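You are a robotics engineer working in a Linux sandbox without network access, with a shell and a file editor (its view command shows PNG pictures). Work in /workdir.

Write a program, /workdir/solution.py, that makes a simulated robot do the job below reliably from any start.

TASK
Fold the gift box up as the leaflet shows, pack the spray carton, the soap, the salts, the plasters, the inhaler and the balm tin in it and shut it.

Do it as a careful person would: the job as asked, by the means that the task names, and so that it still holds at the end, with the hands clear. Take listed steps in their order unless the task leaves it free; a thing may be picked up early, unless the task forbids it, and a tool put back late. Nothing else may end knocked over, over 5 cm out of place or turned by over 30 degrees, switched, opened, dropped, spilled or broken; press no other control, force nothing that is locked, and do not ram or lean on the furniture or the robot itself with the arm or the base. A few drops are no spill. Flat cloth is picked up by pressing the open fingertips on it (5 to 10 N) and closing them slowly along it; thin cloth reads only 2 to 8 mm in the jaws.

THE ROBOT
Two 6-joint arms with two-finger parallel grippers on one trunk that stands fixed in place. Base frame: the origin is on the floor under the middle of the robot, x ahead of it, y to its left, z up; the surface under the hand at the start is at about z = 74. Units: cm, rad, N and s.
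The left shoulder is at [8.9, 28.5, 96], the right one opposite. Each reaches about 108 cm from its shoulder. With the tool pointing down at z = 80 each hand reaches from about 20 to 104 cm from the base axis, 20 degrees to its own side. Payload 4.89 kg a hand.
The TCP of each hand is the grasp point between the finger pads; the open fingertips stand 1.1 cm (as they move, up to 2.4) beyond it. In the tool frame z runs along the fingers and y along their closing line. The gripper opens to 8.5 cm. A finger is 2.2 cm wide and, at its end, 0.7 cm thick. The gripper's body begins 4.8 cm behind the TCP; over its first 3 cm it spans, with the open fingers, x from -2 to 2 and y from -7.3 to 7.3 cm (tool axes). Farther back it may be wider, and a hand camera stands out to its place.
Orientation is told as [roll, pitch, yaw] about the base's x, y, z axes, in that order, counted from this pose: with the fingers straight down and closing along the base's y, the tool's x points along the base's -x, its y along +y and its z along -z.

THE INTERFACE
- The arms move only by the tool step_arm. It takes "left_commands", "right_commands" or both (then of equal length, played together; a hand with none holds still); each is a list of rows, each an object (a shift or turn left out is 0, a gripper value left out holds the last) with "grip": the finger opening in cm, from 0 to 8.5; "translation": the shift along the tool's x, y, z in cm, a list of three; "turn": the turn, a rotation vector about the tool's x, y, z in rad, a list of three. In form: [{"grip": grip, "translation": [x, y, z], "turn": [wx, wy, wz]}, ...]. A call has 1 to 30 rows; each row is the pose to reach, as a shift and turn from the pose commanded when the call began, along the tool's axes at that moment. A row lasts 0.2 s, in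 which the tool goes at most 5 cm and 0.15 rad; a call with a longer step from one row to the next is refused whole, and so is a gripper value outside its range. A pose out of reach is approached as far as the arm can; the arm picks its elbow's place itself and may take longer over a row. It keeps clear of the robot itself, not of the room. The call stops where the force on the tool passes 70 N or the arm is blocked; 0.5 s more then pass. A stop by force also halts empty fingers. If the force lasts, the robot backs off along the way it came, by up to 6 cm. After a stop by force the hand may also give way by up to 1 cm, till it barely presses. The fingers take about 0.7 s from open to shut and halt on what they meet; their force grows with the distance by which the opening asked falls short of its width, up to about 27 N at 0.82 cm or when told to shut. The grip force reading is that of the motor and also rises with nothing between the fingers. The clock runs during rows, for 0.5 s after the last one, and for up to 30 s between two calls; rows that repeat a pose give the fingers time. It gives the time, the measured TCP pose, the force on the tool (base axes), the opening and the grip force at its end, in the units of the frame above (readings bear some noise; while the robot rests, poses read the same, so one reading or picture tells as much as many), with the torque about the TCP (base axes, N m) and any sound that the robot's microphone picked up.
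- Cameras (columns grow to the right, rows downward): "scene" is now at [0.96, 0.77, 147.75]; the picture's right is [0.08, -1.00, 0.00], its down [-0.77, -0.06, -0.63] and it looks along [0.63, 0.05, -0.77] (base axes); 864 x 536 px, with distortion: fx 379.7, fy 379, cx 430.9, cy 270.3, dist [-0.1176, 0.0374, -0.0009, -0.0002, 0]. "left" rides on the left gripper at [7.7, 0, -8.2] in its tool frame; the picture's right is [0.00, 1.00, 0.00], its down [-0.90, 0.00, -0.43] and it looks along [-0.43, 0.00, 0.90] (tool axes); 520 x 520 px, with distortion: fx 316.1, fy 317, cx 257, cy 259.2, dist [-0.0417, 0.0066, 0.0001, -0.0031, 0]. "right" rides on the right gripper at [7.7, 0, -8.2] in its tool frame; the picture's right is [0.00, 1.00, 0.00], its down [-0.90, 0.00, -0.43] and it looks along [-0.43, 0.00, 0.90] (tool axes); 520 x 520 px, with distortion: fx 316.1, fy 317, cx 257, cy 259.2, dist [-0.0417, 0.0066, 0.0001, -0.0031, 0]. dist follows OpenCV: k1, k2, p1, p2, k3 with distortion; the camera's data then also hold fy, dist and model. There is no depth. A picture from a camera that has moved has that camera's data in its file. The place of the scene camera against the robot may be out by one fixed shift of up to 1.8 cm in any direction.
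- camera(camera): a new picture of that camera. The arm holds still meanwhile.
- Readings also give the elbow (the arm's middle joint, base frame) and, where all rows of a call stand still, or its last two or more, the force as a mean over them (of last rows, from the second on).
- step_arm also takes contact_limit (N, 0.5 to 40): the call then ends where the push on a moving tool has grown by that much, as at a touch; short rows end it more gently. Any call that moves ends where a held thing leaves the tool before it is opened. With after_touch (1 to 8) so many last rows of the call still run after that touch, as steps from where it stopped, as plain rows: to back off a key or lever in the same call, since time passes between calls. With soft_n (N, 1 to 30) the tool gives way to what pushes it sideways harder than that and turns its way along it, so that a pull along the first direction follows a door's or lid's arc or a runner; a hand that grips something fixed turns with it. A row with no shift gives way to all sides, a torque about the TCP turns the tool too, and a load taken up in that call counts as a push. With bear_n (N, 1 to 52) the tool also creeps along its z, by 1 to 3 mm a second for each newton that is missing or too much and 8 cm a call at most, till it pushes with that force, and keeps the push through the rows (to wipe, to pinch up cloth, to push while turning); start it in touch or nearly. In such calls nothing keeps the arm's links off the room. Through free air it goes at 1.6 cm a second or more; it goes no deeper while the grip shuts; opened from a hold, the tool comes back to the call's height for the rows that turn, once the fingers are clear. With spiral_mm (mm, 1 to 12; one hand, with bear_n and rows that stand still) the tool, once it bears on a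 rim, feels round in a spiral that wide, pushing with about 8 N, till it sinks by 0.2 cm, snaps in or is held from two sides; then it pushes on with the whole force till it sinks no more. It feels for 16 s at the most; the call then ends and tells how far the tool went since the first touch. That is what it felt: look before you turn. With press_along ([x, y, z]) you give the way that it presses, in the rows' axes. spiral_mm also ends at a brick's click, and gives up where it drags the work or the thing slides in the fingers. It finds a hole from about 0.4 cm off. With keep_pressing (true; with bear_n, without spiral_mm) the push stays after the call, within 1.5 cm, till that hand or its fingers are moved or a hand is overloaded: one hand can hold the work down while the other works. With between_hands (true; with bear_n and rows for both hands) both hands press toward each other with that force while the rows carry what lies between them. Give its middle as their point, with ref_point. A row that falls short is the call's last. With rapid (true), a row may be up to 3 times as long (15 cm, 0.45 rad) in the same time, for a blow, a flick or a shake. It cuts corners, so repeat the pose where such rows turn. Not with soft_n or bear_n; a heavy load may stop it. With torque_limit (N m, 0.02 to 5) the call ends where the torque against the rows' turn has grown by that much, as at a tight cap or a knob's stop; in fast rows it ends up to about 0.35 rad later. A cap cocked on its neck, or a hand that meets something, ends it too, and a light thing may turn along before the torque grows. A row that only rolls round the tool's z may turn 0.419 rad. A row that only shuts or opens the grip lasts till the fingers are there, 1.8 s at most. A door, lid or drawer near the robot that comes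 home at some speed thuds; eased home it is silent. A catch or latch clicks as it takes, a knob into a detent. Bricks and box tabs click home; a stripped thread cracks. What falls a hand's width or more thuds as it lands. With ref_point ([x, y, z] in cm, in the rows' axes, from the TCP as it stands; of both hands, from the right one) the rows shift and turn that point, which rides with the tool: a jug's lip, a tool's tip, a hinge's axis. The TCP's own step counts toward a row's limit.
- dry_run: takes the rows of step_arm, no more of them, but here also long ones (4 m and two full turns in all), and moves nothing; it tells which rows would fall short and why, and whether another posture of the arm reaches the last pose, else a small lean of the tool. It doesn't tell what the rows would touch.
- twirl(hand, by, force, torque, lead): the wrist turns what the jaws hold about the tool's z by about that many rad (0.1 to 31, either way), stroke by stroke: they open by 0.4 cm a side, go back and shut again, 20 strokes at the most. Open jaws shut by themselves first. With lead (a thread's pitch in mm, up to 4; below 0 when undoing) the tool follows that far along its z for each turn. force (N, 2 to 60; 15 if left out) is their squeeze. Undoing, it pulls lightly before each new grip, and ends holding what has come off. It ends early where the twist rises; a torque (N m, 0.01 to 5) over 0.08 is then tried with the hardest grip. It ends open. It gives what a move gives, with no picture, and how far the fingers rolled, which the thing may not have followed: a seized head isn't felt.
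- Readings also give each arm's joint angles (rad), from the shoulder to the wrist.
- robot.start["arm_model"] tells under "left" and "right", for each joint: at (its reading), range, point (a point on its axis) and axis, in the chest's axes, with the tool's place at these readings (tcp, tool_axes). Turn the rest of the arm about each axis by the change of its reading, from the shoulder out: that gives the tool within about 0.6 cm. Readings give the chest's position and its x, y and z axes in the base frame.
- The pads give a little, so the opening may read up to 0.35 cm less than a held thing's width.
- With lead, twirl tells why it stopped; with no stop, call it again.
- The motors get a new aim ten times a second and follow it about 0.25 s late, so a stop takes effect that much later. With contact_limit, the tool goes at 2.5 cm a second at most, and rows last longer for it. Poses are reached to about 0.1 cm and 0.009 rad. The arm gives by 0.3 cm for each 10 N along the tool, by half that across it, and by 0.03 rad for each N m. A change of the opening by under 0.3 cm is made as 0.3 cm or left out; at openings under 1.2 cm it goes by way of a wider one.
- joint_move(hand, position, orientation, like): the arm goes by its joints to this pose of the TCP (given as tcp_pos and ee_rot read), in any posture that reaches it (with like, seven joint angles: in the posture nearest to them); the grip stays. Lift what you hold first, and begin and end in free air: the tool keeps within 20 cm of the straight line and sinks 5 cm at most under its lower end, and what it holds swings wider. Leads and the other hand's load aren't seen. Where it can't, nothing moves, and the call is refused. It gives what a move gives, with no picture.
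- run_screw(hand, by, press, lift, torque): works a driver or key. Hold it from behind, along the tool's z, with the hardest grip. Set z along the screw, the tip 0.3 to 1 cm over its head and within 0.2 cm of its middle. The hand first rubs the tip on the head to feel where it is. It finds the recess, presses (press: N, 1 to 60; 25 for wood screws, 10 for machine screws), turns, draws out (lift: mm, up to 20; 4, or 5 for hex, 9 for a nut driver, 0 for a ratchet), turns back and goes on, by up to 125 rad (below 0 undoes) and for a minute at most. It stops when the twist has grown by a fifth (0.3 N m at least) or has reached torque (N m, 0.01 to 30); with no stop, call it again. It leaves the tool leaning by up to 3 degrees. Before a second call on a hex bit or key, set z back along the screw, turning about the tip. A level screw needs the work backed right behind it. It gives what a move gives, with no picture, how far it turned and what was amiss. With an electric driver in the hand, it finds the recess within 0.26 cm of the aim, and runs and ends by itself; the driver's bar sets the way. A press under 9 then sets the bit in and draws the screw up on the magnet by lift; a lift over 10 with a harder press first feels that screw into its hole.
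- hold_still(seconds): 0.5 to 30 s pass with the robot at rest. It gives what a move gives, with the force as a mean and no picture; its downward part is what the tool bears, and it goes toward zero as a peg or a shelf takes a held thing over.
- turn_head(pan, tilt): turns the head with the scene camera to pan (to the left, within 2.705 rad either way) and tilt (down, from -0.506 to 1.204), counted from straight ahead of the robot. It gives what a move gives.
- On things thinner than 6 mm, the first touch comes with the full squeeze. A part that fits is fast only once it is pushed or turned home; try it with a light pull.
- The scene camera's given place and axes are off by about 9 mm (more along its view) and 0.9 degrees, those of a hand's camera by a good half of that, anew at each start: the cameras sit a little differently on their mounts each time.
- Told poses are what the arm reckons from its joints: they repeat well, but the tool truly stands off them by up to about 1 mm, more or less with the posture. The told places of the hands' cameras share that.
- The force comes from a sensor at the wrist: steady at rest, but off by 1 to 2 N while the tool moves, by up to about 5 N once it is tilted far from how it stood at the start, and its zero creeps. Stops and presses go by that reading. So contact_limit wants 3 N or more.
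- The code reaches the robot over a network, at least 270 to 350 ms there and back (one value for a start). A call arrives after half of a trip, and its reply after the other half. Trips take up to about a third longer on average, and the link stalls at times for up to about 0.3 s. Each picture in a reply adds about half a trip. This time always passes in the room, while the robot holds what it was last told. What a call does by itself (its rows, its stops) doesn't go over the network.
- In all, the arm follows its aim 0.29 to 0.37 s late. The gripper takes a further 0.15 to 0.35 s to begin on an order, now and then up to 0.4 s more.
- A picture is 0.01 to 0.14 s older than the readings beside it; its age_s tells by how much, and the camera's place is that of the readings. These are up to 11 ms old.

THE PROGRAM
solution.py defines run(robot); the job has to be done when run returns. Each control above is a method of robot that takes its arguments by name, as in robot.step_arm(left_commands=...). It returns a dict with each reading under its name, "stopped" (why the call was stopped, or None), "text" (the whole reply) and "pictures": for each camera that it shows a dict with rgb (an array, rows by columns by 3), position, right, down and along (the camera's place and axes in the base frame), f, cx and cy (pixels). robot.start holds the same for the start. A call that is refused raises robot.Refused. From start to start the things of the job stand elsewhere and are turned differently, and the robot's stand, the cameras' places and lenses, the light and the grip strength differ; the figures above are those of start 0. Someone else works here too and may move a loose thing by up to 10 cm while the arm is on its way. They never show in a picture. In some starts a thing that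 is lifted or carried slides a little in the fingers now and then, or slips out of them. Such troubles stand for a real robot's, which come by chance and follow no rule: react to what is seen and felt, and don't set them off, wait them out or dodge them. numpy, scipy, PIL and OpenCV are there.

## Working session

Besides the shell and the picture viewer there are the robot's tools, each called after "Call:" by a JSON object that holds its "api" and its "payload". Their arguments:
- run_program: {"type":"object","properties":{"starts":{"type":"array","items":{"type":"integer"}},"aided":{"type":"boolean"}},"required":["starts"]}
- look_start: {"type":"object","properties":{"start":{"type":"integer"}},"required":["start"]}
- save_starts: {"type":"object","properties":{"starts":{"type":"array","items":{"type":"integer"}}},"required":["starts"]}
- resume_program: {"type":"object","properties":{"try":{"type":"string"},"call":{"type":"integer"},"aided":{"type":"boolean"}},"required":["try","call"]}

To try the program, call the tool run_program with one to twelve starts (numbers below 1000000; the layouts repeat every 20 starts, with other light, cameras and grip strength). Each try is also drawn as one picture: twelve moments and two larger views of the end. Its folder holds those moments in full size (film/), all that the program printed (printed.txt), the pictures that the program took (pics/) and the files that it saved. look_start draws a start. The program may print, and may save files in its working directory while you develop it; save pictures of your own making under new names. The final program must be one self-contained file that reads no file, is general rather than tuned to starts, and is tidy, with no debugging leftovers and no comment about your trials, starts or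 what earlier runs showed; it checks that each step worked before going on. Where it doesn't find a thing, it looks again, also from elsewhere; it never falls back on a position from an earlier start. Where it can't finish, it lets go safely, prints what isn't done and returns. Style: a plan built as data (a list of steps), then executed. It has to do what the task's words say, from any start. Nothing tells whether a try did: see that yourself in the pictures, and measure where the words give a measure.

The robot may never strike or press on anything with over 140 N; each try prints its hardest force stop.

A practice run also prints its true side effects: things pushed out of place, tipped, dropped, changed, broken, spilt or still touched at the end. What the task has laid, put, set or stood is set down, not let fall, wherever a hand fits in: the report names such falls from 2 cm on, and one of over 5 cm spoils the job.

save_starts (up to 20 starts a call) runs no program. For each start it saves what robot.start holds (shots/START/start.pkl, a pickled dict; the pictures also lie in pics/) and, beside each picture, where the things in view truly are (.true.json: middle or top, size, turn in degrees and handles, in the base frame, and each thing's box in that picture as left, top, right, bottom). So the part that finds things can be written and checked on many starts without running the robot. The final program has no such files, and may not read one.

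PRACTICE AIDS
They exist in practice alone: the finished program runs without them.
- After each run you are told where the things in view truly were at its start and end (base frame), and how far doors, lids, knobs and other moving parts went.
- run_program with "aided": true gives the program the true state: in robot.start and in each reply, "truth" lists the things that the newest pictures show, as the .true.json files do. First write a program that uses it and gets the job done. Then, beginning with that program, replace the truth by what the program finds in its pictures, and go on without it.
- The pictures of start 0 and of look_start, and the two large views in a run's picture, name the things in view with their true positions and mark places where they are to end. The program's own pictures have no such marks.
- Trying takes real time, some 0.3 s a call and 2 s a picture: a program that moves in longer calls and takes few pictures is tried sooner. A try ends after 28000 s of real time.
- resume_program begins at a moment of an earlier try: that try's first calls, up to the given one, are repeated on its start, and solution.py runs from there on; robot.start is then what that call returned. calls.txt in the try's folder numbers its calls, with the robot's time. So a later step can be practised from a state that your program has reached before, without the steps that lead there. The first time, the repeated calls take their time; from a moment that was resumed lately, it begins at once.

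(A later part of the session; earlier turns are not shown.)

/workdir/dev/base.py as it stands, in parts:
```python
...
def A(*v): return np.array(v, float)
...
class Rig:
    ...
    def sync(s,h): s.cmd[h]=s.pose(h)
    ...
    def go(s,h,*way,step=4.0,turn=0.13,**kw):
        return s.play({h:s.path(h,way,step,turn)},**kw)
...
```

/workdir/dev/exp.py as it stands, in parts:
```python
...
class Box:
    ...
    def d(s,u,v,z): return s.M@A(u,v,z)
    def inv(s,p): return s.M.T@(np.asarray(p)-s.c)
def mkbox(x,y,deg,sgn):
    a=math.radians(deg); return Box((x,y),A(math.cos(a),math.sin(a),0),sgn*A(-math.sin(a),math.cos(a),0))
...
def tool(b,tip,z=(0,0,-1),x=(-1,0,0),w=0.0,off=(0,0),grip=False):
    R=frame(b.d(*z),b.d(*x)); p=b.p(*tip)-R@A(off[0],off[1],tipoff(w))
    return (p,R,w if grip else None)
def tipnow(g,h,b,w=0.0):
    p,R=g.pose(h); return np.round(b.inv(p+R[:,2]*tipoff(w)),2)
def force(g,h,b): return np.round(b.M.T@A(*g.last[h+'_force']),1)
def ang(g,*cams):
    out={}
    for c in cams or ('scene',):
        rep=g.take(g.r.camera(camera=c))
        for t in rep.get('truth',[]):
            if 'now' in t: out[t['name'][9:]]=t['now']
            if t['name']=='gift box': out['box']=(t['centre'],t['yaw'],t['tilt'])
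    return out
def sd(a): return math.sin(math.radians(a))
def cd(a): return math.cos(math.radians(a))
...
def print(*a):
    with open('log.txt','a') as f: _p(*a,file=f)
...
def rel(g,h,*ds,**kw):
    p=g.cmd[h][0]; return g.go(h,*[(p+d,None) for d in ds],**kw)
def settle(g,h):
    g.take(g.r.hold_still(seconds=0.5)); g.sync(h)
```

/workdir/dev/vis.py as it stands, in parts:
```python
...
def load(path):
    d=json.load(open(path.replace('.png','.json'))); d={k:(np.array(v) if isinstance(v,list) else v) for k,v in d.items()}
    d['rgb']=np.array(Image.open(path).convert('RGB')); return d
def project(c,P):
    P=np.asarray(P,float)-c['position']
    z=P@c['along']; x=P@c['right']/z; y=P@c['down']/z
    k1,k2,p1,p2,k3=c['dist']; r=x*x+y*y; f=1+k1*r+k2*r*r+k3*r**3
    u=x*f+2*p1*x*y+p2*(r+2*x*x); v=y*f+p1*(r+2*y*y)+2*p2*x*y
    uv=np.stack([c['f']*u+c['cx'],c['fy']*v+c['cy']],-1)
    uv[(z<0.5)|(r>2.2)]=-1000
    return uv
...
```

Call:
{"api": "run_program", "payload": {"starts": [0]}}

```text
start 0: the program ran to its end; ended at 43 s after 21 calls; force stops 0; side effects: none; picture: runs/010_start0/film.png
truly, at the start (base frame, cm): gift box middle [54.3, 14.7, 74.1], turned -172.0 degrees; spray carton middle [39.7, 43.0, 75.6], turned 90.0 degrees; gift box inside top [54.3, 14.5, 74.3], turned -172.0 degrees; soap middle [82.0, 25.3, 75.0], turned -8.0 degrees; salts middle [50.3, -37.2, 75.1], turned -161.0 degrees; plasters middle [45.7, -17.8, 74.8], turned 130.0 degrees; inhaler middle [60.1, -35.5, 75.1], turned -140.0 degrees; balm tin middle [73.9, 22.7, 74.9], turned 73.0 degrees; box leaflet middle [81.9, -7.6, 87.3], turned -88.0 degrees; gift box lid flap middle [57.8, -12.3, 74.1], turned to 0.0 degrees (shut 90.0, open 0.0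); gift box left front ear middle [64.9, 25.9, 74.1], turned to -0.0 degrees (shut 90.0, open 0.0); gift box lid middle [56.7, -3.8, 74.1], turned to 0.0 degrees (shut 90.0, open 0.0); gift box inner wall middle [52.3, 29.6, 74.1], turned to 0.0 degrees (shut 90.0, open 0.0); gift box left lid wing middle [67.7, -2.6, 74.1], turned to 0.0 degrees (shut 90.0, open 0.0); gift box wall top middle [52.6, 26.9, 74.1], turned to -0.0 degrees (shut 90.0, open 0.0); wooden tray middle [55.0, 61.8, 75.5], turned -90.0 degrees
truly, at the end (base frame, cm): gift box middle [54.3, 14.7, 74.1], turned -172.0 degrees; spray carton middle [39.7, 43.0, 75.6], turned 90.0 degrees; gift box inside top [54.3, 14.5, 74.3], turned -172.0 degrees; soap middle [82.0, 25.3, 75.0], turned -8.0 degrees; plasters middle [45.7, -17.8, 74.8], turned 130.0 degrees; balm tin middle [73.9, 22.7, 74.9], turned 73.0 degrees; gift box back wall middle [55.5, 5.2, 74.1], turned to -0.0 degrees (shut 90.0, open 0.0); gift box left side middle [66.2, 16.3, 74.1], turned to 0.0 degrees (shut 90.0, open 0.0); gift box front wall middle [53.0, 24.2, 74.1], turned to -0.0 degrees (shut 90.0, open 0.0); gift box left back ear middle [67.4, 6.8, 74.1], turned to 0.0 degrees (shut 90.0, open 0.0); gift box right side middle [42.3, 13.1, 74.1], turned to 0.0 degrees (shut 90.0, open 0.0); gift box wall top middle [52.6, 26.9, 74.1], turned to -0.0 degrees (shut 90.0, open 0.0); gift box left front ear middle [64.9, 25.9, 74.1], turned to -0.0 degrees (shut 90.0, open 0.0); gift box right back ear middle [43.6, 3.7, 74.1], turned to 0.0 degrees (shut 90.0, open 0.0); gift box inner wall middle [52.3, 29.6, 74.1], turned to 0.0 degrees (shut 90.0, open 0.0); gift box lid middle [56.7, -3.8, 74.1], turned to 0.0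 degrees (shut 90.0, open 0.0)
truly, parts that move: gift box lid flap turns from 90 (shut) to 0 (open) degrees: 0 at the start, 0 to 0 on the way, 0 at the end; gift box left front ear turns from 90 (shut) to 0 (open) degrees: -0 at the start, -0 to -0 on the way, -0 at the end; gift box lid turns from 90 (shut) to 0 (open) degrees: 0 at the start, 0 to 0 on the way, 0 at the end; gift box inner wall turns from 90 (shut) to 0 (open) degrees: 0 at the start, 0 to 0 on the way, 0 at the end; gift box left lid wing turns from 90 (shut) to 0 (open) degrees: 0 at the start, 0 to 0 on the way, 0 at the end; gift box wall top turns from 90 (shut) to 0 (open) degrees: -0 at the start, -0 to -0 on the way, -0 at the end; gift box right lid wing turns from 90 (shut) to 0 (open) degrees: 0 at the start, 0 to 0 on the way, 0 at the end; gift box left back ear turns from 90 (shut) to 0 (open) degrees: 0 at the start, 0 to 0 on the way, 0 at the end
```

```bash
cd /workdir/dev; ./lg; ./ls_ right 1: 5 0.55
```

```text
== 010_start0
11cat: 010_start0/log.txt: No such file or directory
```

View /tmp/a.png

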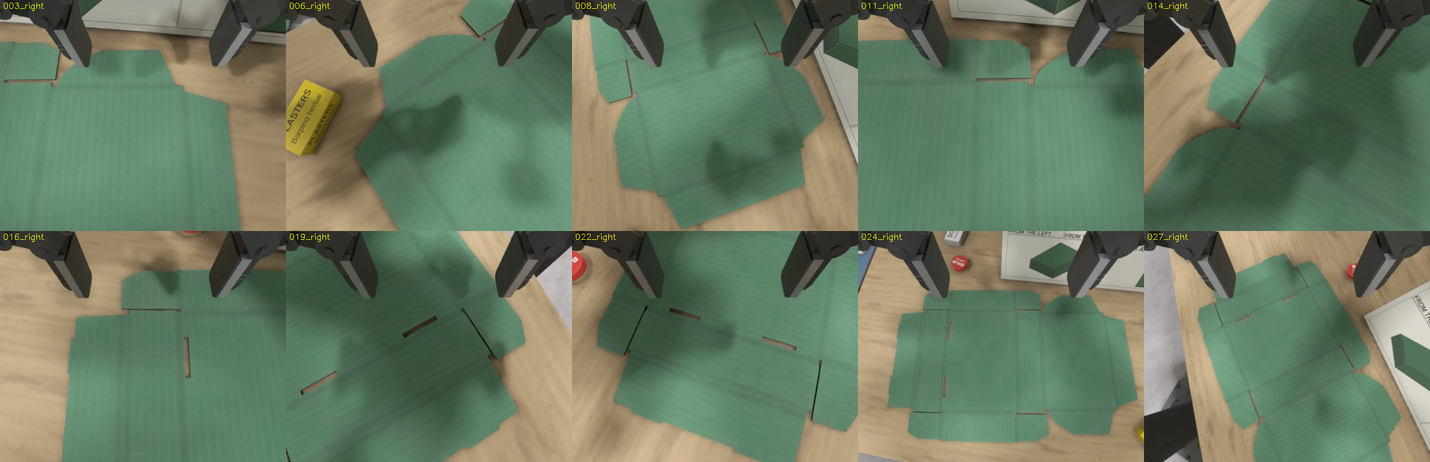

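```bash
cd /workdir/dev; cat > outl.py <<'E'
from vis import *
import glob,math
from scipy.optimize import least_squares
from scipy.spatial.transform import Rotation as Rot
fs=sorted(glob.glob('../runs/010_start0/pics/*_right.png'))[1:]+sorted(glob.glob('../runs/003_start0/pics/*_right.png'))[7:15]
a=math.radians(7.54); U=np.array([math.cos(a),math.sin(a),0]); V=np.array([U[1],-U[0],0]); c0=np.array([54.26,14.68,74.0])
def green(rgb):
    f=cv2.GaussianBlur(rgb.astype(np.float32),(0,0),0.7); return (f[...,1]-f[...,0])/(f[...,1]+f[...,0]+8)
data=[]
for x in fs:
    c=load(x); g=green(c['rgb']); G=cv2.resize(g,None,fx=3,fy=3,interpolation=cv2.INTER_LINEAR)
    m=(G>0.07).astype(np.uint8); cs,_=cv2.findContours(m,cv2.RETR_LIST,cv2.CHAIN_APPROX_NONE)
    p=np.concatenate([k[:,0] for k in cs if len(k)>100])[::6].astype(float); p=(p+0.5)/3-0.5
    ok=(p.min(1)>4)&(p[:,0]<515)&(p[:,1]<290); p=p[ok]
    K=np.array([[c['f'],0,c['cx']],[0,c['fy'],c['cy']],[0,0,1]])
    n=cv2.undistortPoints(p[:,None],K,np.array(c['dist'],float))[:,0]
    data.append((c,np.column_stack([n,np.ones(len(n))])))
def back(x,z=0.27):
    out=[]
    for c,n in data:
        R=np.column_stack([c['right'],c['down'],c['along']]); o=c['position']+R@x[:3]; d=n@(R@Rot.from_rotvec(x[3:6]).as_matrix()).T
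        P=o+d*((74+z-o[2])/d[:,2])[:,None]-c0; out.append(np.column_stack([P@U,P@V]))
    return out
half=np.array([(0,-17.05),(3.6,-17.05),(3.7,-17.35),(6.8,-17.35),(6.9,-17.05),(9.0,-17.05),(9.5,-11.98),(9.8,-11.98),(9.8,-7.2),(9.9,-7.2),(9.9,-12.65),(13.2,-12.65),(14.3,-10.7),(14.3,-6.85),(14.5,-6.85),(14.5,6.85),(14.3,6.85),(14.3,10.3),(13.2,12.2),(9.9,12.2),(9.9,6.9),(9.65,6.9),(9.65,11.95),(9.2,11.95),(9.2,12.55),(10.2,12.9),(11.3,13.9),(12.3,15.3),(13.1,17.0),(13.1,23.1),(9.2,24.6),(9.2,25.25),(8.7,25.25),(7.6,29.15),(0,29.15)])
def dist(P,h):
    P=np.column_stack([abs(P[:,0]),P[:,1]]); a=h[:-1];e=h[1:]-a
    t=np.clip(((P[:,None]-a)*e).sum(-1)/(e*e).sum(-1),0,1); D=np.linalg.norm(P[:,None]-a-t[...,None]*e,axis=-1); return D.min(1)
x=np.zeros(6)
for s in (0.5,0.15,0.06):
    x=least_squares(lambda x:dist(np.concatenate(back(x)),half),x,loss='cauchy',f_scale=s,x_scale=[1,1,1,.02,.02,.02]).x; print(x[:3].round(2),np.degrees(x[3:]).round(2))
P=np.concatenate(back(x)); res=0.03
im=np.full((520,1600,3),255,np.uint8); T=lambda p:(int((p[1]+18)/res),int(abs(p[0])/res))
for v in range(-18,31): cv2.line(im,T((0,v)),T((15.5,v)),(230,230,230)); cv2.putText(im,str(v),T((0.5,v)),0,0.35,(0,0,0))
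for u in range(0,16): cv2.line(im,T((u,-18)),T((u,30)),(230,230,230)); cv2.putText(im,str(u),T((u,0)),0,0.35,(0,0,0))
cv2.polylines(im,[np.array([T(p) for p in half])],False,(0,200,0))
for p in P:
    q=T(p)
    if 0<=q[0]<1600 and q[1]<520: im[q[1],q[0]]=(255,0,0) if p[0]>0 else (0,0,255)
Image.fromarray(im).save('/tmp/a.png')
P=np.column_stack([abs(P[:,0]),P[:,1]])
for i in range(len(half)-1):
    a=half[i];e=half[i+1]-a;L=np.linalg.norm(e);e=e/L;t=(P-a)@e;n=(P-a)@np.array([e[1],-e[0]]);m=(t>0.1*L)&(t<0.9*L)&(abs(n)<0.3)
    if m.sum()>10 and L>0.9: k=np.polyfit(t[m],n[m],1); print(a,half[i+1],m.sum(),round(k[1],2),round(k[1]+k[0]*L,2),round(np.median(n[m]),2))
E
python3 outl.py
```

```text
[ 0.32  0.66 -0.49] [-0.23  0.59  0.02]
[ 0.33  0.67 -0.47] [-0.18  0.56  0.01]
[ 0.34  0.68 -0.47] [-0.14  0.55 -0.02]
[  0.   -17.05] [  3.6  -17.05] 161 0.11 0.1 0.13
[  3.7  -17.35] [  6.8  -17.35] 121 0.1 0.09 0.13
[  6.9  -17.05] [  9.   -17.05] 83 0.11 0.09 0.13
[  9.   -17.05] [  9.5  -11.98] 273 0.07 -0.13 -0.02
[  9.8  -11.98] [ 9.8 -7.2] 37 0.09 0.11 0.11
[ 9.9 -7.2] [  9.9  -12.65] 73 -0.04 0.07 0.04
[  9.9  -12.65] [ 13.2  -12.65] 174 0.07 0.07 0.1
[ 13.2  -12.65] [ 14.3 -10.7] 106 0.08 -0.04 0.03
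[ 14.3 -10.7] [14.3  -6.85] 148 -0.07 -0.05 -0.04
[14.5  -6.85] [14.5   6.85] 551 -0.04 -0.09 -0.06
[14.3   6.85] [14.3 10.3] 193 -0.09 -0.08 -0.08
[14.3 10.3] [13.2 12.2] 122 -0.05 0.09 0.03
[13.2 12.2] [ 9.9 12.2] 207 0.16 0.17 0.15
[ 9.9 12.2] [9.9 6.9] 761 0.11 0.07 0.05
[9.65 6.9 ] [ 9.65 11.95] 553 0.06 0.1 0.02
[ 9.2  12.55] [10.2 12.9] 90 -0.06 0.01 -0.02
[10.2 12.9] [11.3 13.9] 90 0.01 0.03 0.02
[11.3 13.9] [12.3 15.3] 82 0.02 -0.03 0.01
[12.3 15.3] [13.1 17. ] 84 -0.03 0.02 0.01
[13.1 17. ] [13.1 23.1] 229 0.03 0.04 0.04
[13.1 23.1] [ 9.2 24.6] 171 -0.03 -0.01 -0.01
[ 8.7  25.25] [ 7.6  29.15] 260 -0.01 -0.06 -0.03
[ 7.6  29.15] [ 0.   29.15] 405 0.05 0.06 0.06
```

View /tmp/a.png

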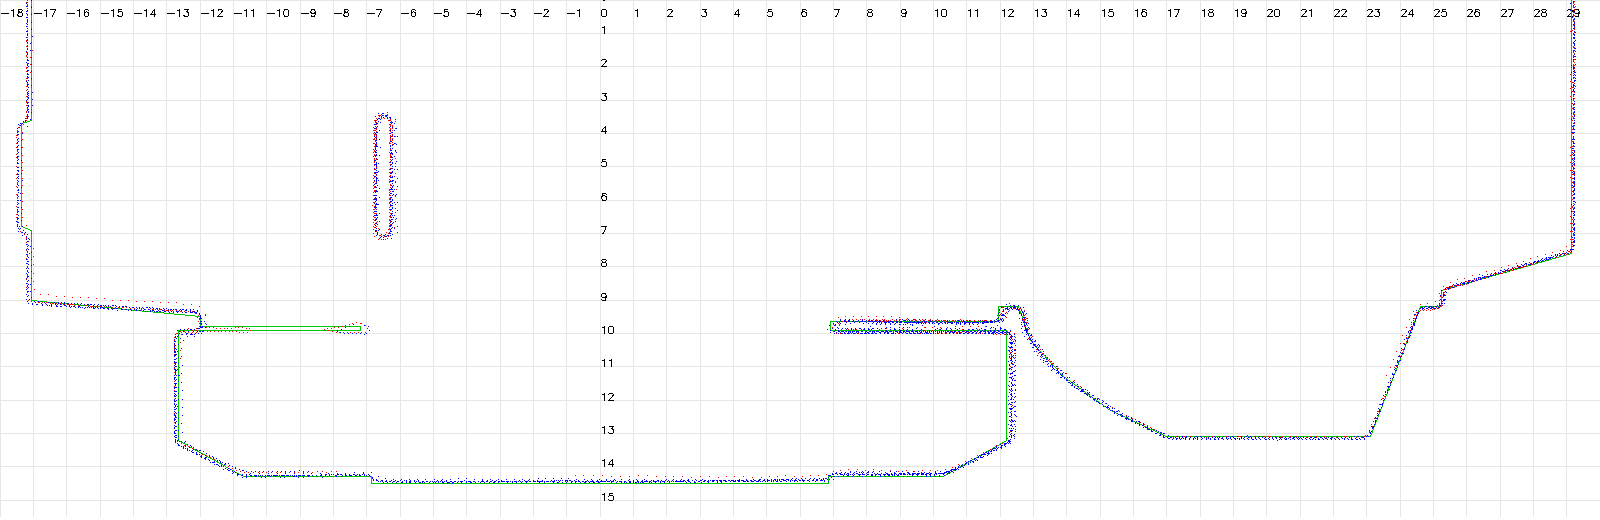

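```bash
cd /workdir/dev
cat > fold.py <<'E'
DOWN=(0,0,-1)
class Job:
    def __init__(s,g,b,F,B): s.g=g; s.b=b; s.F=F; s.B=B; s.names=None
    def st(s,h,names,*a,cams=None):
        g,b=s.g,s.b
        an=ang(g,*(cams or (h,)))
        print(*a,round(g.last['t']),tipnow(g,h,b,g.last[h+'_grip_width']),force(g,h,b),{n:an.get(n) for n in names} if names else an)
    def park(s,h):
        sg=1 if h==s.B else -1
        p=s.b.inv(s.g.cmd[h][0]); s.g.go(h,(s.b.p(p[0],p[1],max(p[2],16)),None)); settle(s.g,h)
        s.g.go(h,tool(s.b,(-3,5+sg*24,18)))
    def hold(s,h,u,v,n=30,tilt=30):
        g,b=s.g,s.b; sg=1 if h==s.B else -1
        zb=(0,-sg*sd(tilt),-cd(tilt))
        g.go(h,tool(b,(u,v,11),zb,grip=True),tool(b,(u,v,1.3),zb))
        hold(g,h,b,n)
    def lift(s,h,hinge,out,L,x):
        # hinge (u,v), out (u,v) unit
        g,b=s.g,s.b; H=A(*hinge,0); o=A(*out,0)
        T=lambda r,z,**k: tool(b,H+o*(r+1.1)+Z*z,x=x,**k)
        p=b.inv(g.cmd[h][0]); zs=max(p[2]-2.4,9)
        g.go(h,(b.p(p[0],p[1],zs+2.4),None),T(L+0.7,zs,grip=True),T(L+0.7,0.6))
        g.go(h,T(L+0.7,-0.35),step=0.1,contact_limit=3)
        z0=tipnow(g,h,b)[2]
        g.go(h,T(L+0.3,z0-0.03))
        R=g.cmd[h][1]; pa=lambda a:[float(v) for v in R.T@b.d(*(-o*cd(a)-Z*sd(a)))]
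        rep=g.go(h,*[(None,None)]*3,bear_n=10,press_along=pa(0)); g.sync(h)
        e=(tipnow(g,h,b)-H)@o-1.1-L
        print('  z0',z0,'edge err',round(e,2),force(g,h,b))
        a0=0
        for a1 in (25,50):
            rel(g,h,*[b.d(*(-o*L*(cd(a0)-cd(a))+Z*L*(sd(a)-sd(a0)))) for a in np.linspace(a0,a1,7)[1:]],bear_n=10,press_along=pa((a0+a1)/2)); a0=a1; g.sync(h)
        print('  lifted',tipnow(g,h,b),force(g,h,b))
        rel(g,h,b.d(*(o*1.2+Z*0.3)),b.d(*(o*2.6))); g.sync(h)
    def fold(s,h,hinge,out,L,x,top,r,times=1):
        g,b=s.g,s.b; H=A(*hinge,0); o=A(*out,0)
        T=lambda r,z: tool(b,H+o*(r+1.1)+Z*z,x=x)
        face=lambda a: T(r*cd(a)+0.15*sd(a),0.15+r*sd(a)-0.15*cd(a))
        way=[T(L+0.6,2.5),T(L+0.6,0.4)]
        g.go(h,*way)
        way=[T(L*cd(a)+0.15*sd(a),max(0.4,L*sd(a)-(L-r))) for a in range(20,91,10)]
        way+=[face(a) for a in np.linspace(90,top,8)[1:]]
        g.go(h,*way,step=0.8); print('  top',tipnow(g,h,b),force(g,h,b))
        for k in range(times-1):
            g.go(h,*[face(a) for a in list(np.linspace(top,75,4)[1:])+list(np.linspace(75,top,6)[1:])])
        s.face=face
    def unface(s,h,top):
        s.g.go(h,*[s.face(a) for a in np.linspace(top,100,4)[1:]])
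        p=s.b.inv(s.g.cmd[h][0]); s.g.go(h,(s.b.p(p[0],p[1],11.5),None))
    def side(s,h,su,v=2):
        s.lift(h,(su*9.65,v),(su,0),4.8,(-1,0,0))
        s.fold(h,(su*9.65,v),(su,0),4.8,(-1,0,0),141,3.6,2)
        s.st(h,None if 0 else ['right side','left side','box'],'side',su)
        s.unface(h,141)
    def ear(s,h,su,sv,top=150,sa=78):
        g,b=s.g,s.b
        r=4.2; z=2.3
        def P(a):
            # side leans by its angle; finger centre stays 1.35 off the ear's outer face
            hu=9.65+3.2*cd(sa)/sd(sa)
            d=A(-su*sd(a),sv*cd(a),0); n=A(su*cd(a),sv*sd(a),0)
            return tool(b,A(su*hu,sv*6.84,z)+d*r+n*(0.15+1.1*abs(cd(a))*0.85+1.3*abs(sd(a))*0.85+0.1))
        p0=P(-25)
        g.go(h,(p0[0]+Z*7,p0[1]),p0)
        for a in (45,90,120,top):
            g.go(h,*[P(x) for x in np.arange(a-45 if a<=90 else a-30,a+1,7.5)[1:]])
            s.st(h,s.names,'  ear',a)
        g.go(h,P(top-25),P(top-45),(P(top-45)[0]+Z*7,None))
E
cat > t1.py <<'E'
def run(robot):
    g=Rig(robot); b=mkbox(54.26,14.68,7.54,-1); F,B='left','right'
    j=Job(g,b,F,B)
    j.hold(F,0,-3.5)
    j.side(B,-1); j.side(B,1)
    j.names=['right side','right back ear']; j.ear(B,-1,1)
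    j.names=['left side','left back ear']; j.ear(B,1,1)
    j.st(B,None,cams=(B,'scene'))
    j.park(F); j.hold(B,0,3.5)
    j.names=['right side','right front ear']; j.ear(F,-1,-1)
    j.names=['left side','left front ear']; j.ear(F,1,-1)
    j.st(F,None,cams=(F,B,'scene'))
E
cat base.py exp.py fold.py t1.py > ../solution.py
```

```text
(no output)
```

Call:
{"api": "run_program", "payload": {"starts": [0], "aided": true}}

```text
start 0: the program ran to its end; ended at 136 s after 78 calls; force stops 0; side effects: gift box is still touched; picture: runs/011_start0/film.png
truly, at the start (base frame, cm): gift box middle [54.3, 14.7, 74.1], turned -172.0 degrees; spray carton middle [39.7, 43.0, 75.6], turned 90.0 degrees; gift box inside top [54.3, 14.5, 74.3], turned -172.0 degrees; soap middle [82.0, 25.3, 75.0], turned -8.0 degrees; salts middle [50.3, -37.2, 75.1], turned -161.0 degrees; plasters middle [45.7, -17.8, 74.8], turned 130.0 degrees; inhaler middle [60.1, -35.5, 75.1], turned -140.0 degrees; balm tin middle [73.9, 22.7, 74.9], turned 73.0 degrees; box leaflet middle [81.9, -7.6, 87.3], turned -88.0 degrees; gift box lid flap middle [57.8, -12.3, 74.1], turned to 0.0 degrees (shut 90.0, open 0.0); gift box left front ear middle [64.9, 25.9, 74.1], turned to -0.0 degrees (shut 90.0, open 0.0); gift box lid middle [56.7, -3.8, 74.1], turned to 0.0 degrees (shut 90.0, open 0.0); gift box inner wall middle [52.3, 29.6, 74.1], turned to 0.0 degrees (shut 90.0, open 0.0); gift box left lid wing middle [67.7, -2.6, 74.1], turned to 0.0 degrees (shut 90.0, open 0.0); gift box wall top middle [52.6, 26.9, 74.1], turned to -0.0 degrees (shut 90.0, open 0.0); wooden tray middle [55.0, 61.8, 75.5], turned -90.0 degrees
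truly, at the end (base frame, cm): gift box middle [54.4, 14.8, 74.1], turned -173.0 degrees; spray carton middle [39.7, 43.0, 75.6], turned 90.0 degrees; gift box inside top [54.4, 14.6, 74.3], turned -173.0 degrees; soap middle [82.0, 25.3, 75.0], turned -8.0 degrees; salts middle [50.3, -37.2, 75.1], turned -161.0 degrees; plasters middle [45.7, -17.8, 74.8], turned 130.0 degrees; inhaler middle [60.1, -35.5, 75.1], turned -140.0 degrees; balm tin middle [73.9, 22.7, 74.9], turned 73.0 degrees; gift box back wall middle [55.6, 5.3, 74.1], turned to 0.2 degrees (shut 90.0, open 0.0); gift box left back ear middle [63.2, 8.5, 77.3], turned to 77.5 degrees (shut 90.0, open 0.0); gift box left front ear middle [61.1, 23.2, 77.4], turned to 77.3 degrees (shut 90.0, open 0.0); gift box right back ear middle [47.3, 6.4, 77.3], turned to 76.5 degrees (shut 90.0, open 0.0); gift box left side middle [64.7, 16.1, 76.4], turned to 70.8 degrees (shut 90.0, open 0.0); gift box right side middle [43.9, 13.5, 76.4], turned to 68.7 degrees (shut 90.0, open 0.0); gift box front wall middle [53.2, 24.3, 74.2], turned to 0.0 degrees (shut 90.0, open 0.0); gift box wall top middle [52.8, 27.0, 74.2], turned to -0.0 degrees (shut 90.0, open 0.0)
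truly, parts that move: gift box lid flap turns from 90 (shut) to 0 (open) degrees: 0 at the start, 0 to 0 on the way, 0 at the end; gift box left front ear turns from 90 (shut) to 0 (open) degrees: -0 at the start, -3.7 to 146.6 on the way, 77.3 at the end; gift box lid turns from 90 (shut) to 0 (open) degrees: 0 at the start, -0.1 to 0 on the way, -0.1 at the end; gift box inner wall turns from 90 (shut) to 0 (open) degrees: 0 at the start, 0 to 0 on the way, -0 at the end; gift box left lid wing turns from 90 (shut) to 0 (open) degrees: 0 at the start, 0 to 0 on the way, -0 at the end; gift box wall top turns from 90 (shut) to 0 (open) degrees: -0 at the start, -0 to -0 on the way, -0 at the end; gift box front wall turns from 90 (shut) to 0 (open) degrees: -0 at the start, -0 to -0 on the way, 0 at the end; gift box right side turns from 90 (shut) to 0 (open) degrees: 0 at the start, 0 to 134.7 on the way, 68.7 at the end
```

```bash
cd /workdir/dev; ./lg 1 420
```

```text
== 011_start0
stopped: stopped in row 10 (right hand): the force on the tool changed by as much as was asked; the
  z0 -0.01 edge err -0.04 [-4.4 -0.9  3. ]
  lifted [-13.67   2.03   3.7 ] [-9.5  1.4  3.9]
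  top [-8.15  1.95  2.76] [-2.6 -1.2  4.2]
side -1 31 [-8.18  1.95  2.67] [-3.8 -0.8  3.7] {'right side': 134.7, 'left side': 0.0, 'box': ([54.5, 14.8, 74.1], -172.0, 0)}
stopped: stopped in row 9 (right hand): the force on the tool changed by as much as was asked; the 
  z0 0.05 edge err 0.19 [10.4 -1.   0.8]
  lifted [11.67  2.01  2.21] [ 0.3 -0.8 -0.1]
  top [8.34 2.05 2.76] [ 5.4 -0.3  3.1]
side 1 59 [8.3  2.01 2.74] [ 6.7 -0.8  3. ] {'right side': 73.4, 'left side': 136.5, 'box': ([54.3, 14.7, 74.1], -173.0, 0)}
  ear 45 69 [-8.49 11.01  2.24] [-1.3  0.  -0.5] {'right side': 89.4, 'right back ear': 34.5}
  ear 90 72 [-5.99  8.23  2.26] [-0.3  0.2 -0.1] {'right side': 87.0, 'right back ear': 88.8}
  ear 120 74 [-5.75  6.24  2.23] [-0.2 -0.   0.3] {'right side': 79.1, 'right back ear': 117.5}
  ear 150 76 [-6.7   4.03  2.29] [1.1 0.1 0.1] {'right side': 70.9, 'right back ear': 145.3}
  ear 45 84 [ 8.67 11.08  2.25] [ 1.7 -0.4  0. ] {'left side': 89.9, 'left back ear': 31.8}
  ear 90 86 [6.24 8.27 2.26] [0.3 0.3 0.5] {'left side': 88.9, 'left back ear': 88.9}
  ear 120 89 [5.94 6.19 2.34] [-0.6  0.1 -0.3] {'left side': 79.1, 'left back ear': 118.9}
  ear 150 91 [6.93 4.06 2.29] [-0.9 -0.2  0.9] {'left side': 70.7, 'left back ear': 147.0}
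93 [5.91 7.35 9.25] [-0.  -0.5 -0.2] {'box': ([54.3, 14.7, 74.1], -173.0, 0), 'front wall': 0.0, 'wall top': -0.0, 'left back ear': 77.5, 'inner wall': -0.0, 'right side': 69.6, 'left side': 69.6, 'right front ear': -1.1, 'left front ear': -0.9, 'back wall': 0.0}
  ear 45 109 [ -8.59 -11.03   2.35] [-1.   0.2 -0.4] {'right side': 89.2, 'right front ear': 31.8}
  ear 90 112 [-6.18 -8.22  2.36] [ 0.4 -1.5  0.2] {'right side': 87.9, 'right front ear': 91.4}
  ear 120 114 [-5.88 -6.2   2.41] [ 0.6 -0.8  0.5] {'right side': 77.6, 'right front ear': 120.5}
  ear 150 117 [-6.85 -4.03  2.37] [ 1.4 -0.9  0.5] {'right side': 69.5, 'right front ear': 148.7}
  ear 45 124 [  8.58 -11.     2.26] [ 2.4  0.5 -0.1] {'left side': 91.0, 'left front ear': 35.6}
  ear 90 127 [ 6.13 -8.21  2.28] [ 0.9 -0.8  0.2] {'left side': 89.6, 'left front ear': 91.5}
  ear 120 130 [ 5.88 -6.13  2.33] [ 0.3 -1.2 -0.3] {'left side': 79.8, 'left front ear': 119.7}
  ear 150 132 [ 6.84 -3.97  2.28] [-0.1 -0.7  0.3] {'left side': 72.4, 'left front ear': 146.5}
134 [ 5.91 -7.25  9.28] [0.4 0.7 0.2] {'box': ([54.4, 14.8, 74.1], -173.0, 0), 'back wall': 0.2, 'left back ear': 77.5, 'left front ear': 77.3, 'right back ear': 76.5, 'left side': 70.8, 'right side': 68.7, 'front wall': 0.0, 'wall top': -0.0, 'lid': -0.1}
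```

```bash
cd /workdir/dev; cat >> fold.py <<'E'
    def front(s,h):
        g,b=s.g,s.b; N=['front wall','wall top','inner wall','right side','left side','right front ear','box']
        s.lift(h,(0,-12.3),(0,-1),4.85,(0,-1,0))
        s.st(h,N,'lifted')
        d=lambda a:A(0,-cd(a),sd(a)); n=lambda a:A(0,-sd(a),-cd(a))
        def pt(th,be,r): return A(0,-7.15,0.15)+4.83*d(th)+0.67*d(th+be/2)+r*d(th+be)+0.15*n(th+be)
        def corner(th,be):
            a=th+be
            if a>=90: return pt(th,be,3.4)
            e=pt(th,be,4.5); return A(0,e[1],max(0.4,e[2]-1.1))
        T=lambda c: tool(b,c+A(0,-1.1,0),x=(0,-1,0))
        g.go(h,T(A(0,-17.8,2.5)),T(A(0,-17.8,0.4)))
        prev=(0,20)
        for cur in ((15,30),(30,38),(45,45),(60,52),(75,60),(90,70),(90,90),(90,115),(90,135)):
            g.go(h,*[T(corner(*(A(*prev)+(A(*cur)-A(*prev))*k/3))) for k in (1,2,3)]); prev=cur
            s.st(h,N,cur)
        g.go(h,T(corner(90,100)),T(corner(75,80)),T(corner(55,70)),T(corner(55,70)+A(0,-3,1)))
        s.st(h,N,'rel',cams=(h,s.B,'scene'))
E
cat > t1.py <<'E'
def run(robot):
    g=Rig(robot); b=mkbox(54.35,14.75,7.4,-1); F,B='left','right'
    j=Job(g,b,F,B)
    j.front(F)
E
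cat base.py exp.py fold.py t1.py > ../solution.py
```

```text
(no output)
```

Call:
{"api": "resume_program", "payload": {"try": "011_start0", "call": 78, "aided": true}}

```text
start 0: the program ran to its end; ended at 178 s after 31 calls; force stops 0; side effects: gift box is still touched; picture: runs/012_start0/film.png
truly, at the start (base frame, cm): gift box middle [54.3, 14.7, 74.1], turned -172.0 degrees; spray carton middle [39.7, 43.0, 75.6], turned 90.0 degrees; gift box inside top [54.3, 14.5, 74.3], turned -172.0 degrees; soap middle [82.0, 25.3, 75.0], turned -8.0 degrees; salts middle [50.3, -37.2, 75.1], turned -161.0 degrees; plasters middle [45.7, -17.8, 74.8], turned 130.0 degrees; inhaler middle [60.1, -35.5, 75.1], turned -140.0 degrees; balm tin middle [73.9, 22.7, 74.9], turned 73.0 degrees; box leaflet middle [81.9, -7.6, 87.3], turned -88.0 degrees; gift box lid flap middle [57.8, -12.3, 74.1], turned to 0.0 degrees (shut 90.0, open 0.0); gift box left front ear middle [64.9, 25.9, 74.1], turned to -0.0 degrees (shut 90.0, open 0.0); gift box lid middle [56.7, -3.8, 74.1], turned to 0.0 degrees (shut 90.0, open 0.0); gift box inner wall middle [52.3, 29.6, 74.1], turned to 0.0 degrees (shut 90.0, open 0.0); gift box left lid wing middle [67.7, -2.6, 74.1], turned to 0.0 degrees (shut 90.0, open 0.0); gift box wall top middle [52.6, 26.9, 74.1], turned to -0.0 degrees (shut 90.0, open 0.0); wooden tray middle [55.0, 61.8, 75.5], turned -90.0 degrees
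truly, at the end (base frame, cm): gift box middle [54.5, 14.8, 74.1], turned -173.0 degrees; spray carton middle [39.7, 43.0, 75.6], turned 90.0 degrees; gift box inside top [54.5, 14.6, 74.3], turned -173.0 degrees; soap middle [82.0, 25.3, 75.0], turned -8.0 degrees; salts middle [50.3, -37.2, 75.1], turned -161.0 degrees; plasters middle [45.7, -17.8, 74.8], turned 130.0 degrees; inhaler middle [60.1, -35.5, 75.1], turned -140.0 degrees; balm tin middle [73.9, 22.7, 74.9], turned 73.0 degrees; gift box inner wall middle [53.1, 25.1, 80.4], turned to 5.3 degrees (shut 90.0, open 0.0); gift box back wall middle [55.7, 5.3, 74.1], turned to 0.2 degrees (shut 90.0, open 0.0); gift box wall top middle [53.1, 25.4, 77.7], turned to 50.9 degrees (shut 90.0, open 0.0); gift box left back ear middle [63.1, 8.5, 77.1], turned to 77.4 degrees (shut 90.0, open 0.0); gift box right back ear middle [47.7, 6.4, 77.2], turned to 76.4 degrees (shut 90.0, open 0.0); gift box front wall middle [53.3, 23.7, 75.8], turned to 41.6 degrees (shut 90.0, open 0.0); gift box left side middle [64.6, 16.1, 76.5], turned to 75.2 degrees (shut 90.0, open 0.0); gift box right side middle [44.2, 13.5, 76.5], turned to 73.9 degrees (shut 90.0, open 0.0)
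truly, parts that move: gift box lid flap turns from 90 (shut) to 0 (open) degrees: 0 at the start, 0 to 0 on the way, 0 at the end; gift box left front ear turns from 90 (shut) to 0 (open) degrees: -0 at the start, -3.7 to 146.6 on the way, 102.5 at the end; gift box lid turns from 90 (shut) to 0 (open) degrees: 0 at the start, -0.1 to 0 on the way, -0.1 at the end; gift box inner wall turns from 90 (shut) to 0 (open) degrees: 0 at the start, 0 to 16.8 on the way, 5.3 at the end; gift box left lid wing turns from 90 (shut) to 0 (open) degrees: 0 at the start, 0 to 0 on the way, -0 at the end; gift box wall top turns from 90 (shut) to 0 (open) degrees: -0 at the start, -0 to 93.2 on the way, 50.9 at the end; gift box front wall turns from 90 (shut) to 0 (open) degrees: -0 at the start, -0 to 78.9 on the way, 41.6 at the end; gift box right side turns from 90 (shut) to 0 (open) degrees: 0 at the start, 0 to 134.7 on the way, 73.9 at the end
```

```bash
cd /workdir/dev; ./lg 1 420; ./ls_ all -6: 3 0.8
```

```text
== 012_start0
stopped: stopped in row 10 (left hand): the force on the tool changed by as much as was asked; the 
  z0 0.06 edge err 0.14 [ 1.3 -6.5  2.4]
  lifted [  0.1  -16.8    3.88] [ 1.5 -9.3  3.7]
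lifted 152 [  0.04 -19.09   3.76] [ 0.6  0.4 -0.5] {'front wall': 0.1, 'wall top': 11.3, 'inner wall': 1.6, 'right side': 68.7, 'left side': 70.7, 'right front ear': None, 'box': ([54.4, 14.8, 74.1], -173.0, 0)}
(15, 30) 156 [  0.03 -17.     3.81] [ 0.5 -6.8  1.8] {'front wall': 3.1, 'wall top': 28.7, 'inner wall': 12.0, 'right side': 68.7, 'left side': 70.7, 'right front ear': None, 'box': ([54.4, 14.8, 74.1], -173.0, 0)}
(30, 38) 158 [  0.05 -14.83   6.17] [ 1.3 -3.2  0.1] {'front wall': 14.2, 'wall top': 43.2, 'inner wall': 14.6, 'right side': 68.7, 'left side': 70.7, 'right front ear': None, 'box': ([54.4, 14.8, 74.1], -173.0, 0)}
(45, 45) 160 [  0.05 -12.2    7.67] [ 1.  -3.5  1.3] {'front wall': 28.7, 'wall top': 53.4, 'inner wall': 14.6, 'right side': None, 'left side': None, 'right front ear': 78.4, 'box': ([54.4, 14.8, 74.1], -173.0, 0)}
(60, 52) 162 [ 0.03 -9.65  8.27] [-0.  -2.9  1.6] {'front wall': 43.8, 'wall top': 58.5, 'inner wall': 14.4, 'right side': None, 'left side': None, 'right front ear': 78.4, 'box': ([54.4, 14.8, 74.1], -173.0, 0)}
(75, 60) 165 [ 0.07 -7.08  8.04] [-0.1 -1.8  2.2] {'front wall': 59.3, 'wall top': 64.1, 'inner wall': 14.3, 'right side': None, 'left side': None, 'right front ear': 78.5, 'box': ([54.4, 14.8, 74.1], -173.0, 0)}
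(90, 70) 167 [ 0.11 -4.7   7.08] [0.7 0.3 6.4] {'front wall': 76.9, 'wall top': 67.0, 'inner wall': 14.2, 'right side': None, 'left side': None, 'right front ear': 104.3, 'box': ([54.4, 14.8, 74.1], -173.0, 0)}
(90, 90) 169 [ 0.12 -4.2   5.99] [-0.5  2.7  9.4] {'front wall': 78.9, 'wall top': 77.1, 'inner wall': 15.0, 'right side': None, 'left side': None, 'right front ear': 112.9, 'box': ([54.4, 14.8, 74.1], -173.0, 0)}
(90, 115) 171 [ 0.13 -4.36  4.99] [-5.8  2.7 23.5] {'front wall': 76.0, 'wall top': 93.2, 'inner wall': 13.3, 'right side': None, 'left side': None, 'right front ear': 108.5, 'box': ([54.5, 14.8, 74.1], -173.0, 0)}
(90, 135) 173 [ 0.14 -4.38  4.94] [-8.4 15.  47. ] {'front wall': 75.7, 'wall top': 91.4, 'inner wall': 16.8, 'right side': None, 'left side': None, 'right front ear': 108.2, 'box': ([54.5, 14.8, 74.1], -173.0, 0)}
rel 176 [  0.01 -12.16   8.68] [ 0.9  0.1 -0.3] {'front wall': 41.6, 'wall top': 50.9, 'inner wall': 5.3, 'right side': 73.9, 'left side': 75.2, 'right front ear': None, 'box': ([54.5, 14.8, 74.1], -173.0, 0)}
14
```

View /tmp/a.png

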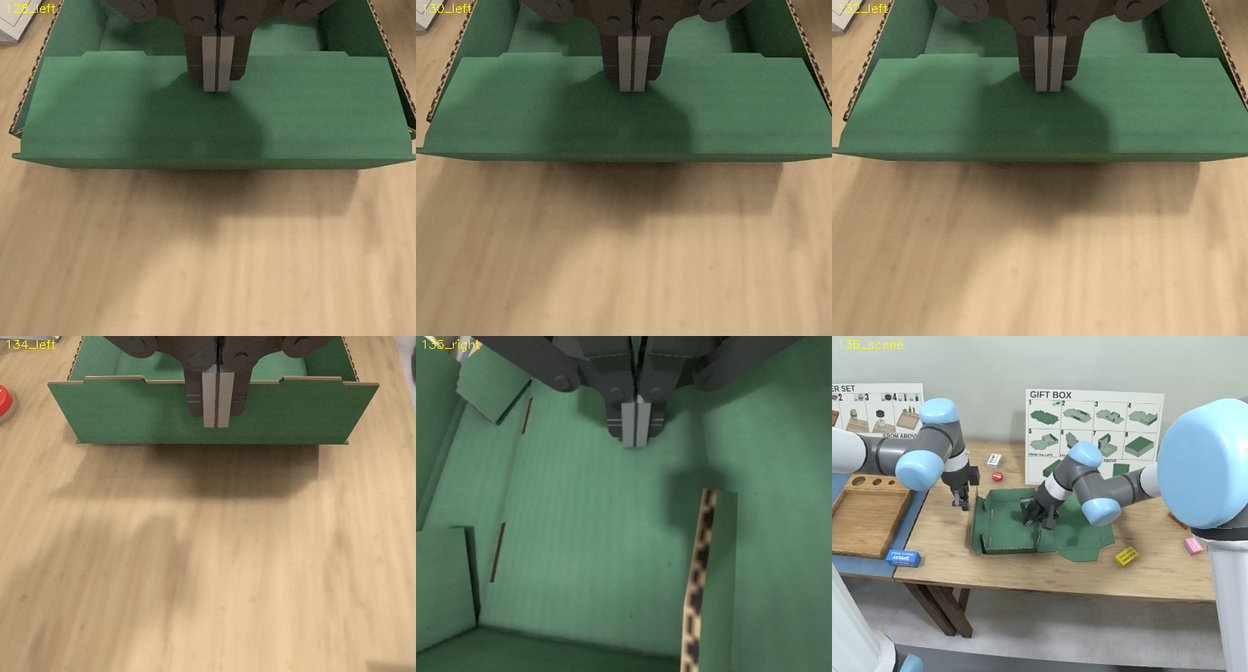

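```bash
cd /workdir/dev; cat > t1.py <<'E'
def run(robot):
    g=Rig(robot); b=mkbox(54.35,14.75,7.4,-1); F,B='left','right'
    j=Job(g,b,F,B)
    g.go(F,tool(b,(0,-12,14),x=(0,-1,0)))
    g.go(F,tool(b,(0,-3,15),z=(0,0.35,-1),x=(0,-1,0),w=8.5,grip=True))
    j.st(F,None)
    g.go(F,tool(b,(6,-7,12),z=(0,0.35,-1),x=(-1,0,0),w=8.5,grip=True))
    j.st(F,None)
    g.go(F,tool(b,(-3,-7,12),z=(0,0.35,-1),x=(-1,0,0),w=8.5,grip=True))
    j.st(F,None)
E
cat base.py exp.py fold.py t1.py > ../solution.py
```

```text
(no output)
```

Call:
{"api": "resume_program", "payload": {"try": "012_start0", "call": 109, "aided": true}}

```text
start 0: the program ran to its end; ended at 188 s after 7 calls; force stops 0; side effects: gift box is still touched; picture: runs/013_start0/film.png
truly, at the start (base frame, cm): gift box middle [54.3, 14.7, 74.1], turned -172.0 degrees; spray carton middle [39.7, 43.0, 75.6], turned 90.0 degrees; gift box inside top [54.3, 14.5, 74.3], turned -172.0 degrees; soap middle [82.0, 25.3, 75.0], turned -8.0 degrees; salts middle [50.3, -37.2, 75.1], turned -161.0 degrees; plasters middle [45.7, -17.8, 74.8], turned 130.0 degrees; inhaler middle [60.1, -35.5, 75.1], turned -140.0 degrees; balm tin middle [73.9, 22.7, 74.9], turned 73.0 degrees; box leaflet middle [81.9, -7.6, 87.3], turned -88.0 degrees; gift box lid flap middle [57.8, -12.3, 74.1], turned to 0.0 degrees (shut 90.0, open 0.0); gift box left front ear middle [64.9, 25.9, 74.1], turned to -0.0 degrees (shut 90.0, open 0.0); gift box lid middle [56.7, -3.8, 74.1], turned to 0.0 degrees (shut 90.0, open 0.0); gift box inner wall middle [52.3, 29.6, 74.1], turned to 0.0 degrees (shut 90.0, open 0.0); gift box left lid wing middle [67.7, -2.6, 74.1], turned to 0.0 degrees (shut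 90.0, open 0.0); gift box wall top middle [52.6, 26.9, 74.1], turned to -0.0 degrees (shut 90.0, open 0.0); wooden tray middle [55.0, 61.8, 75.5], turned -90.0 degrees
truly, at the end (base frame, cm): gift box middle [54.5, 14.8, 74.1], turned -173.0 degrees; spray carton middle [39.7, 43.0, 75.6], turned 90.0 degrees; gift box inside top [54.5, 14.6, 74.3], turned -173.0 degrees; soap middle [82.0, 25.3, 75.0], turned -8.0 degrees; salts middle [50.3, -37.2, 75.1], turned -161.0 degrees; plasters middle [45.7, -17.8, 74.8], turned 130.0 degrees; inhaler middle [60.1, -35.5, 75.1], turned -140.0 degrees; balm tin middle [73.9, 22.7, 74.9], turned 73.0 degrees; gift box back wall middle [55.7, 5.3, 74.1], turned to 0.2 degrees (shut 90.0, open 0.0); gift box inner wall middle [53.1, 25.1, 80.4], turned to 5.3 degrees (shut 90.0, open 0.0); gift box left back ear middle [63.1, 8.5, 77.1], turned to 77.4 degrees (shut 90.0, open 0.0); gift box right back ear middle [47.7, 6.4, 77.2], turned to 76.4 degrees (shut 90.0, open 0.0); gift box wall top middle [53.1, 25.5, 77.7], turned to 50.9 degrees (shut 90.0, open 0.0); gift box right front ear middle [46.0, 21.2, 77.3], turned to 78.5 degrees (shut 90.0, open 0.0); gift box left side middle [64.6, 16.1, 76.5], turned to 75.2 degrees (shut 90.0, open 0.0); gift box right side middle [44.2, 13.5, 76.5], turned to 73.9 degrees (shut 90.0, open 0.0)
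truly, parts that move: gift box lid flap turns from 90 (shut) to 0 (open) degrees: 0 at the start, 0 to 0 on the way, 0 at the end; gift box left front ear turns from 90 (shut) to 0 (open) degrees: -0 at the start, -0 to 109 on the way, 77.3 at the end; gift box lid turns from 90 (shut) to 0 (open) degrees: 0 at the start, -0.1 to 0 on the way, -0.1 at the end; gift box inner wall turns from 90 (shut) to 0 (open) degrees: 0 at the start, 0 to 16.8 on the way, 5.3 at the end; gift box left lid wing turns from 90 (shut) to 0 (open) degrees: 0 at the start, 0 to 0 on the way, 0 at the end; gift box wall top turns from 90 (shut) to 0 (open) degrees: -0 at the start, -0 to 93.2 on the way, 50.9 at the end; gift box back wall turns from 90 (shut) to 0 (open) degrees: 0.2 at the start, 0.2 to 0.2 on the way, 0.2 at the end; gift box left back ear turns from 90 (shut) to 0 (open) degrees: 77.5 at the start, 77.4 to 77.5 on the way, 77.4 at the end
```

```bash
cd /workdir/dev; ./lg 1 420; ./ls_ left -3: 3 1
```

```text
== 013_start0
181 [ 0.03 -3.07 14.99] [ 1.3 -3.2  0.1] {'box': ([54.5, 14.8, 74.1], -173.0, 0), 'back wall': 0.2, 'left back ear': 77.4, 'right back ear': 76.4, 'left side': 75.2, 'right side': 73.9, 'inner wall': 5.3, 'front wall': 41.6, 'lid': -0.1}
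185 [ 6.01 -7.05 12.  ] [ 1.2 -1.6 -0.6] {'box': ([54.5, 14.8, 74.1], -173.0, 0), 'back wall': 0.2, 'left back ear': 77.4, 'right back ear': 76.4, 'inner wall': 5.3, 'left front ear': 77.3, 'left side': 75.2, 'wall top': 50.9, 'right side': 73.9}
187 [-2.95 -7.08 11.99] [ 1.4 -1.5 -0.3] {'box': ([54.5, 14.8, 74.1], -173.0, 0), 'back wall': 0.2, 'inner wall': 5.3, 'left back ear': 77.4, 'right back ear': 76.4, 'wall top': 50.9, 'right front ear': 78.5, 'left side': 75.2, 'right side': 73.9}
3
```

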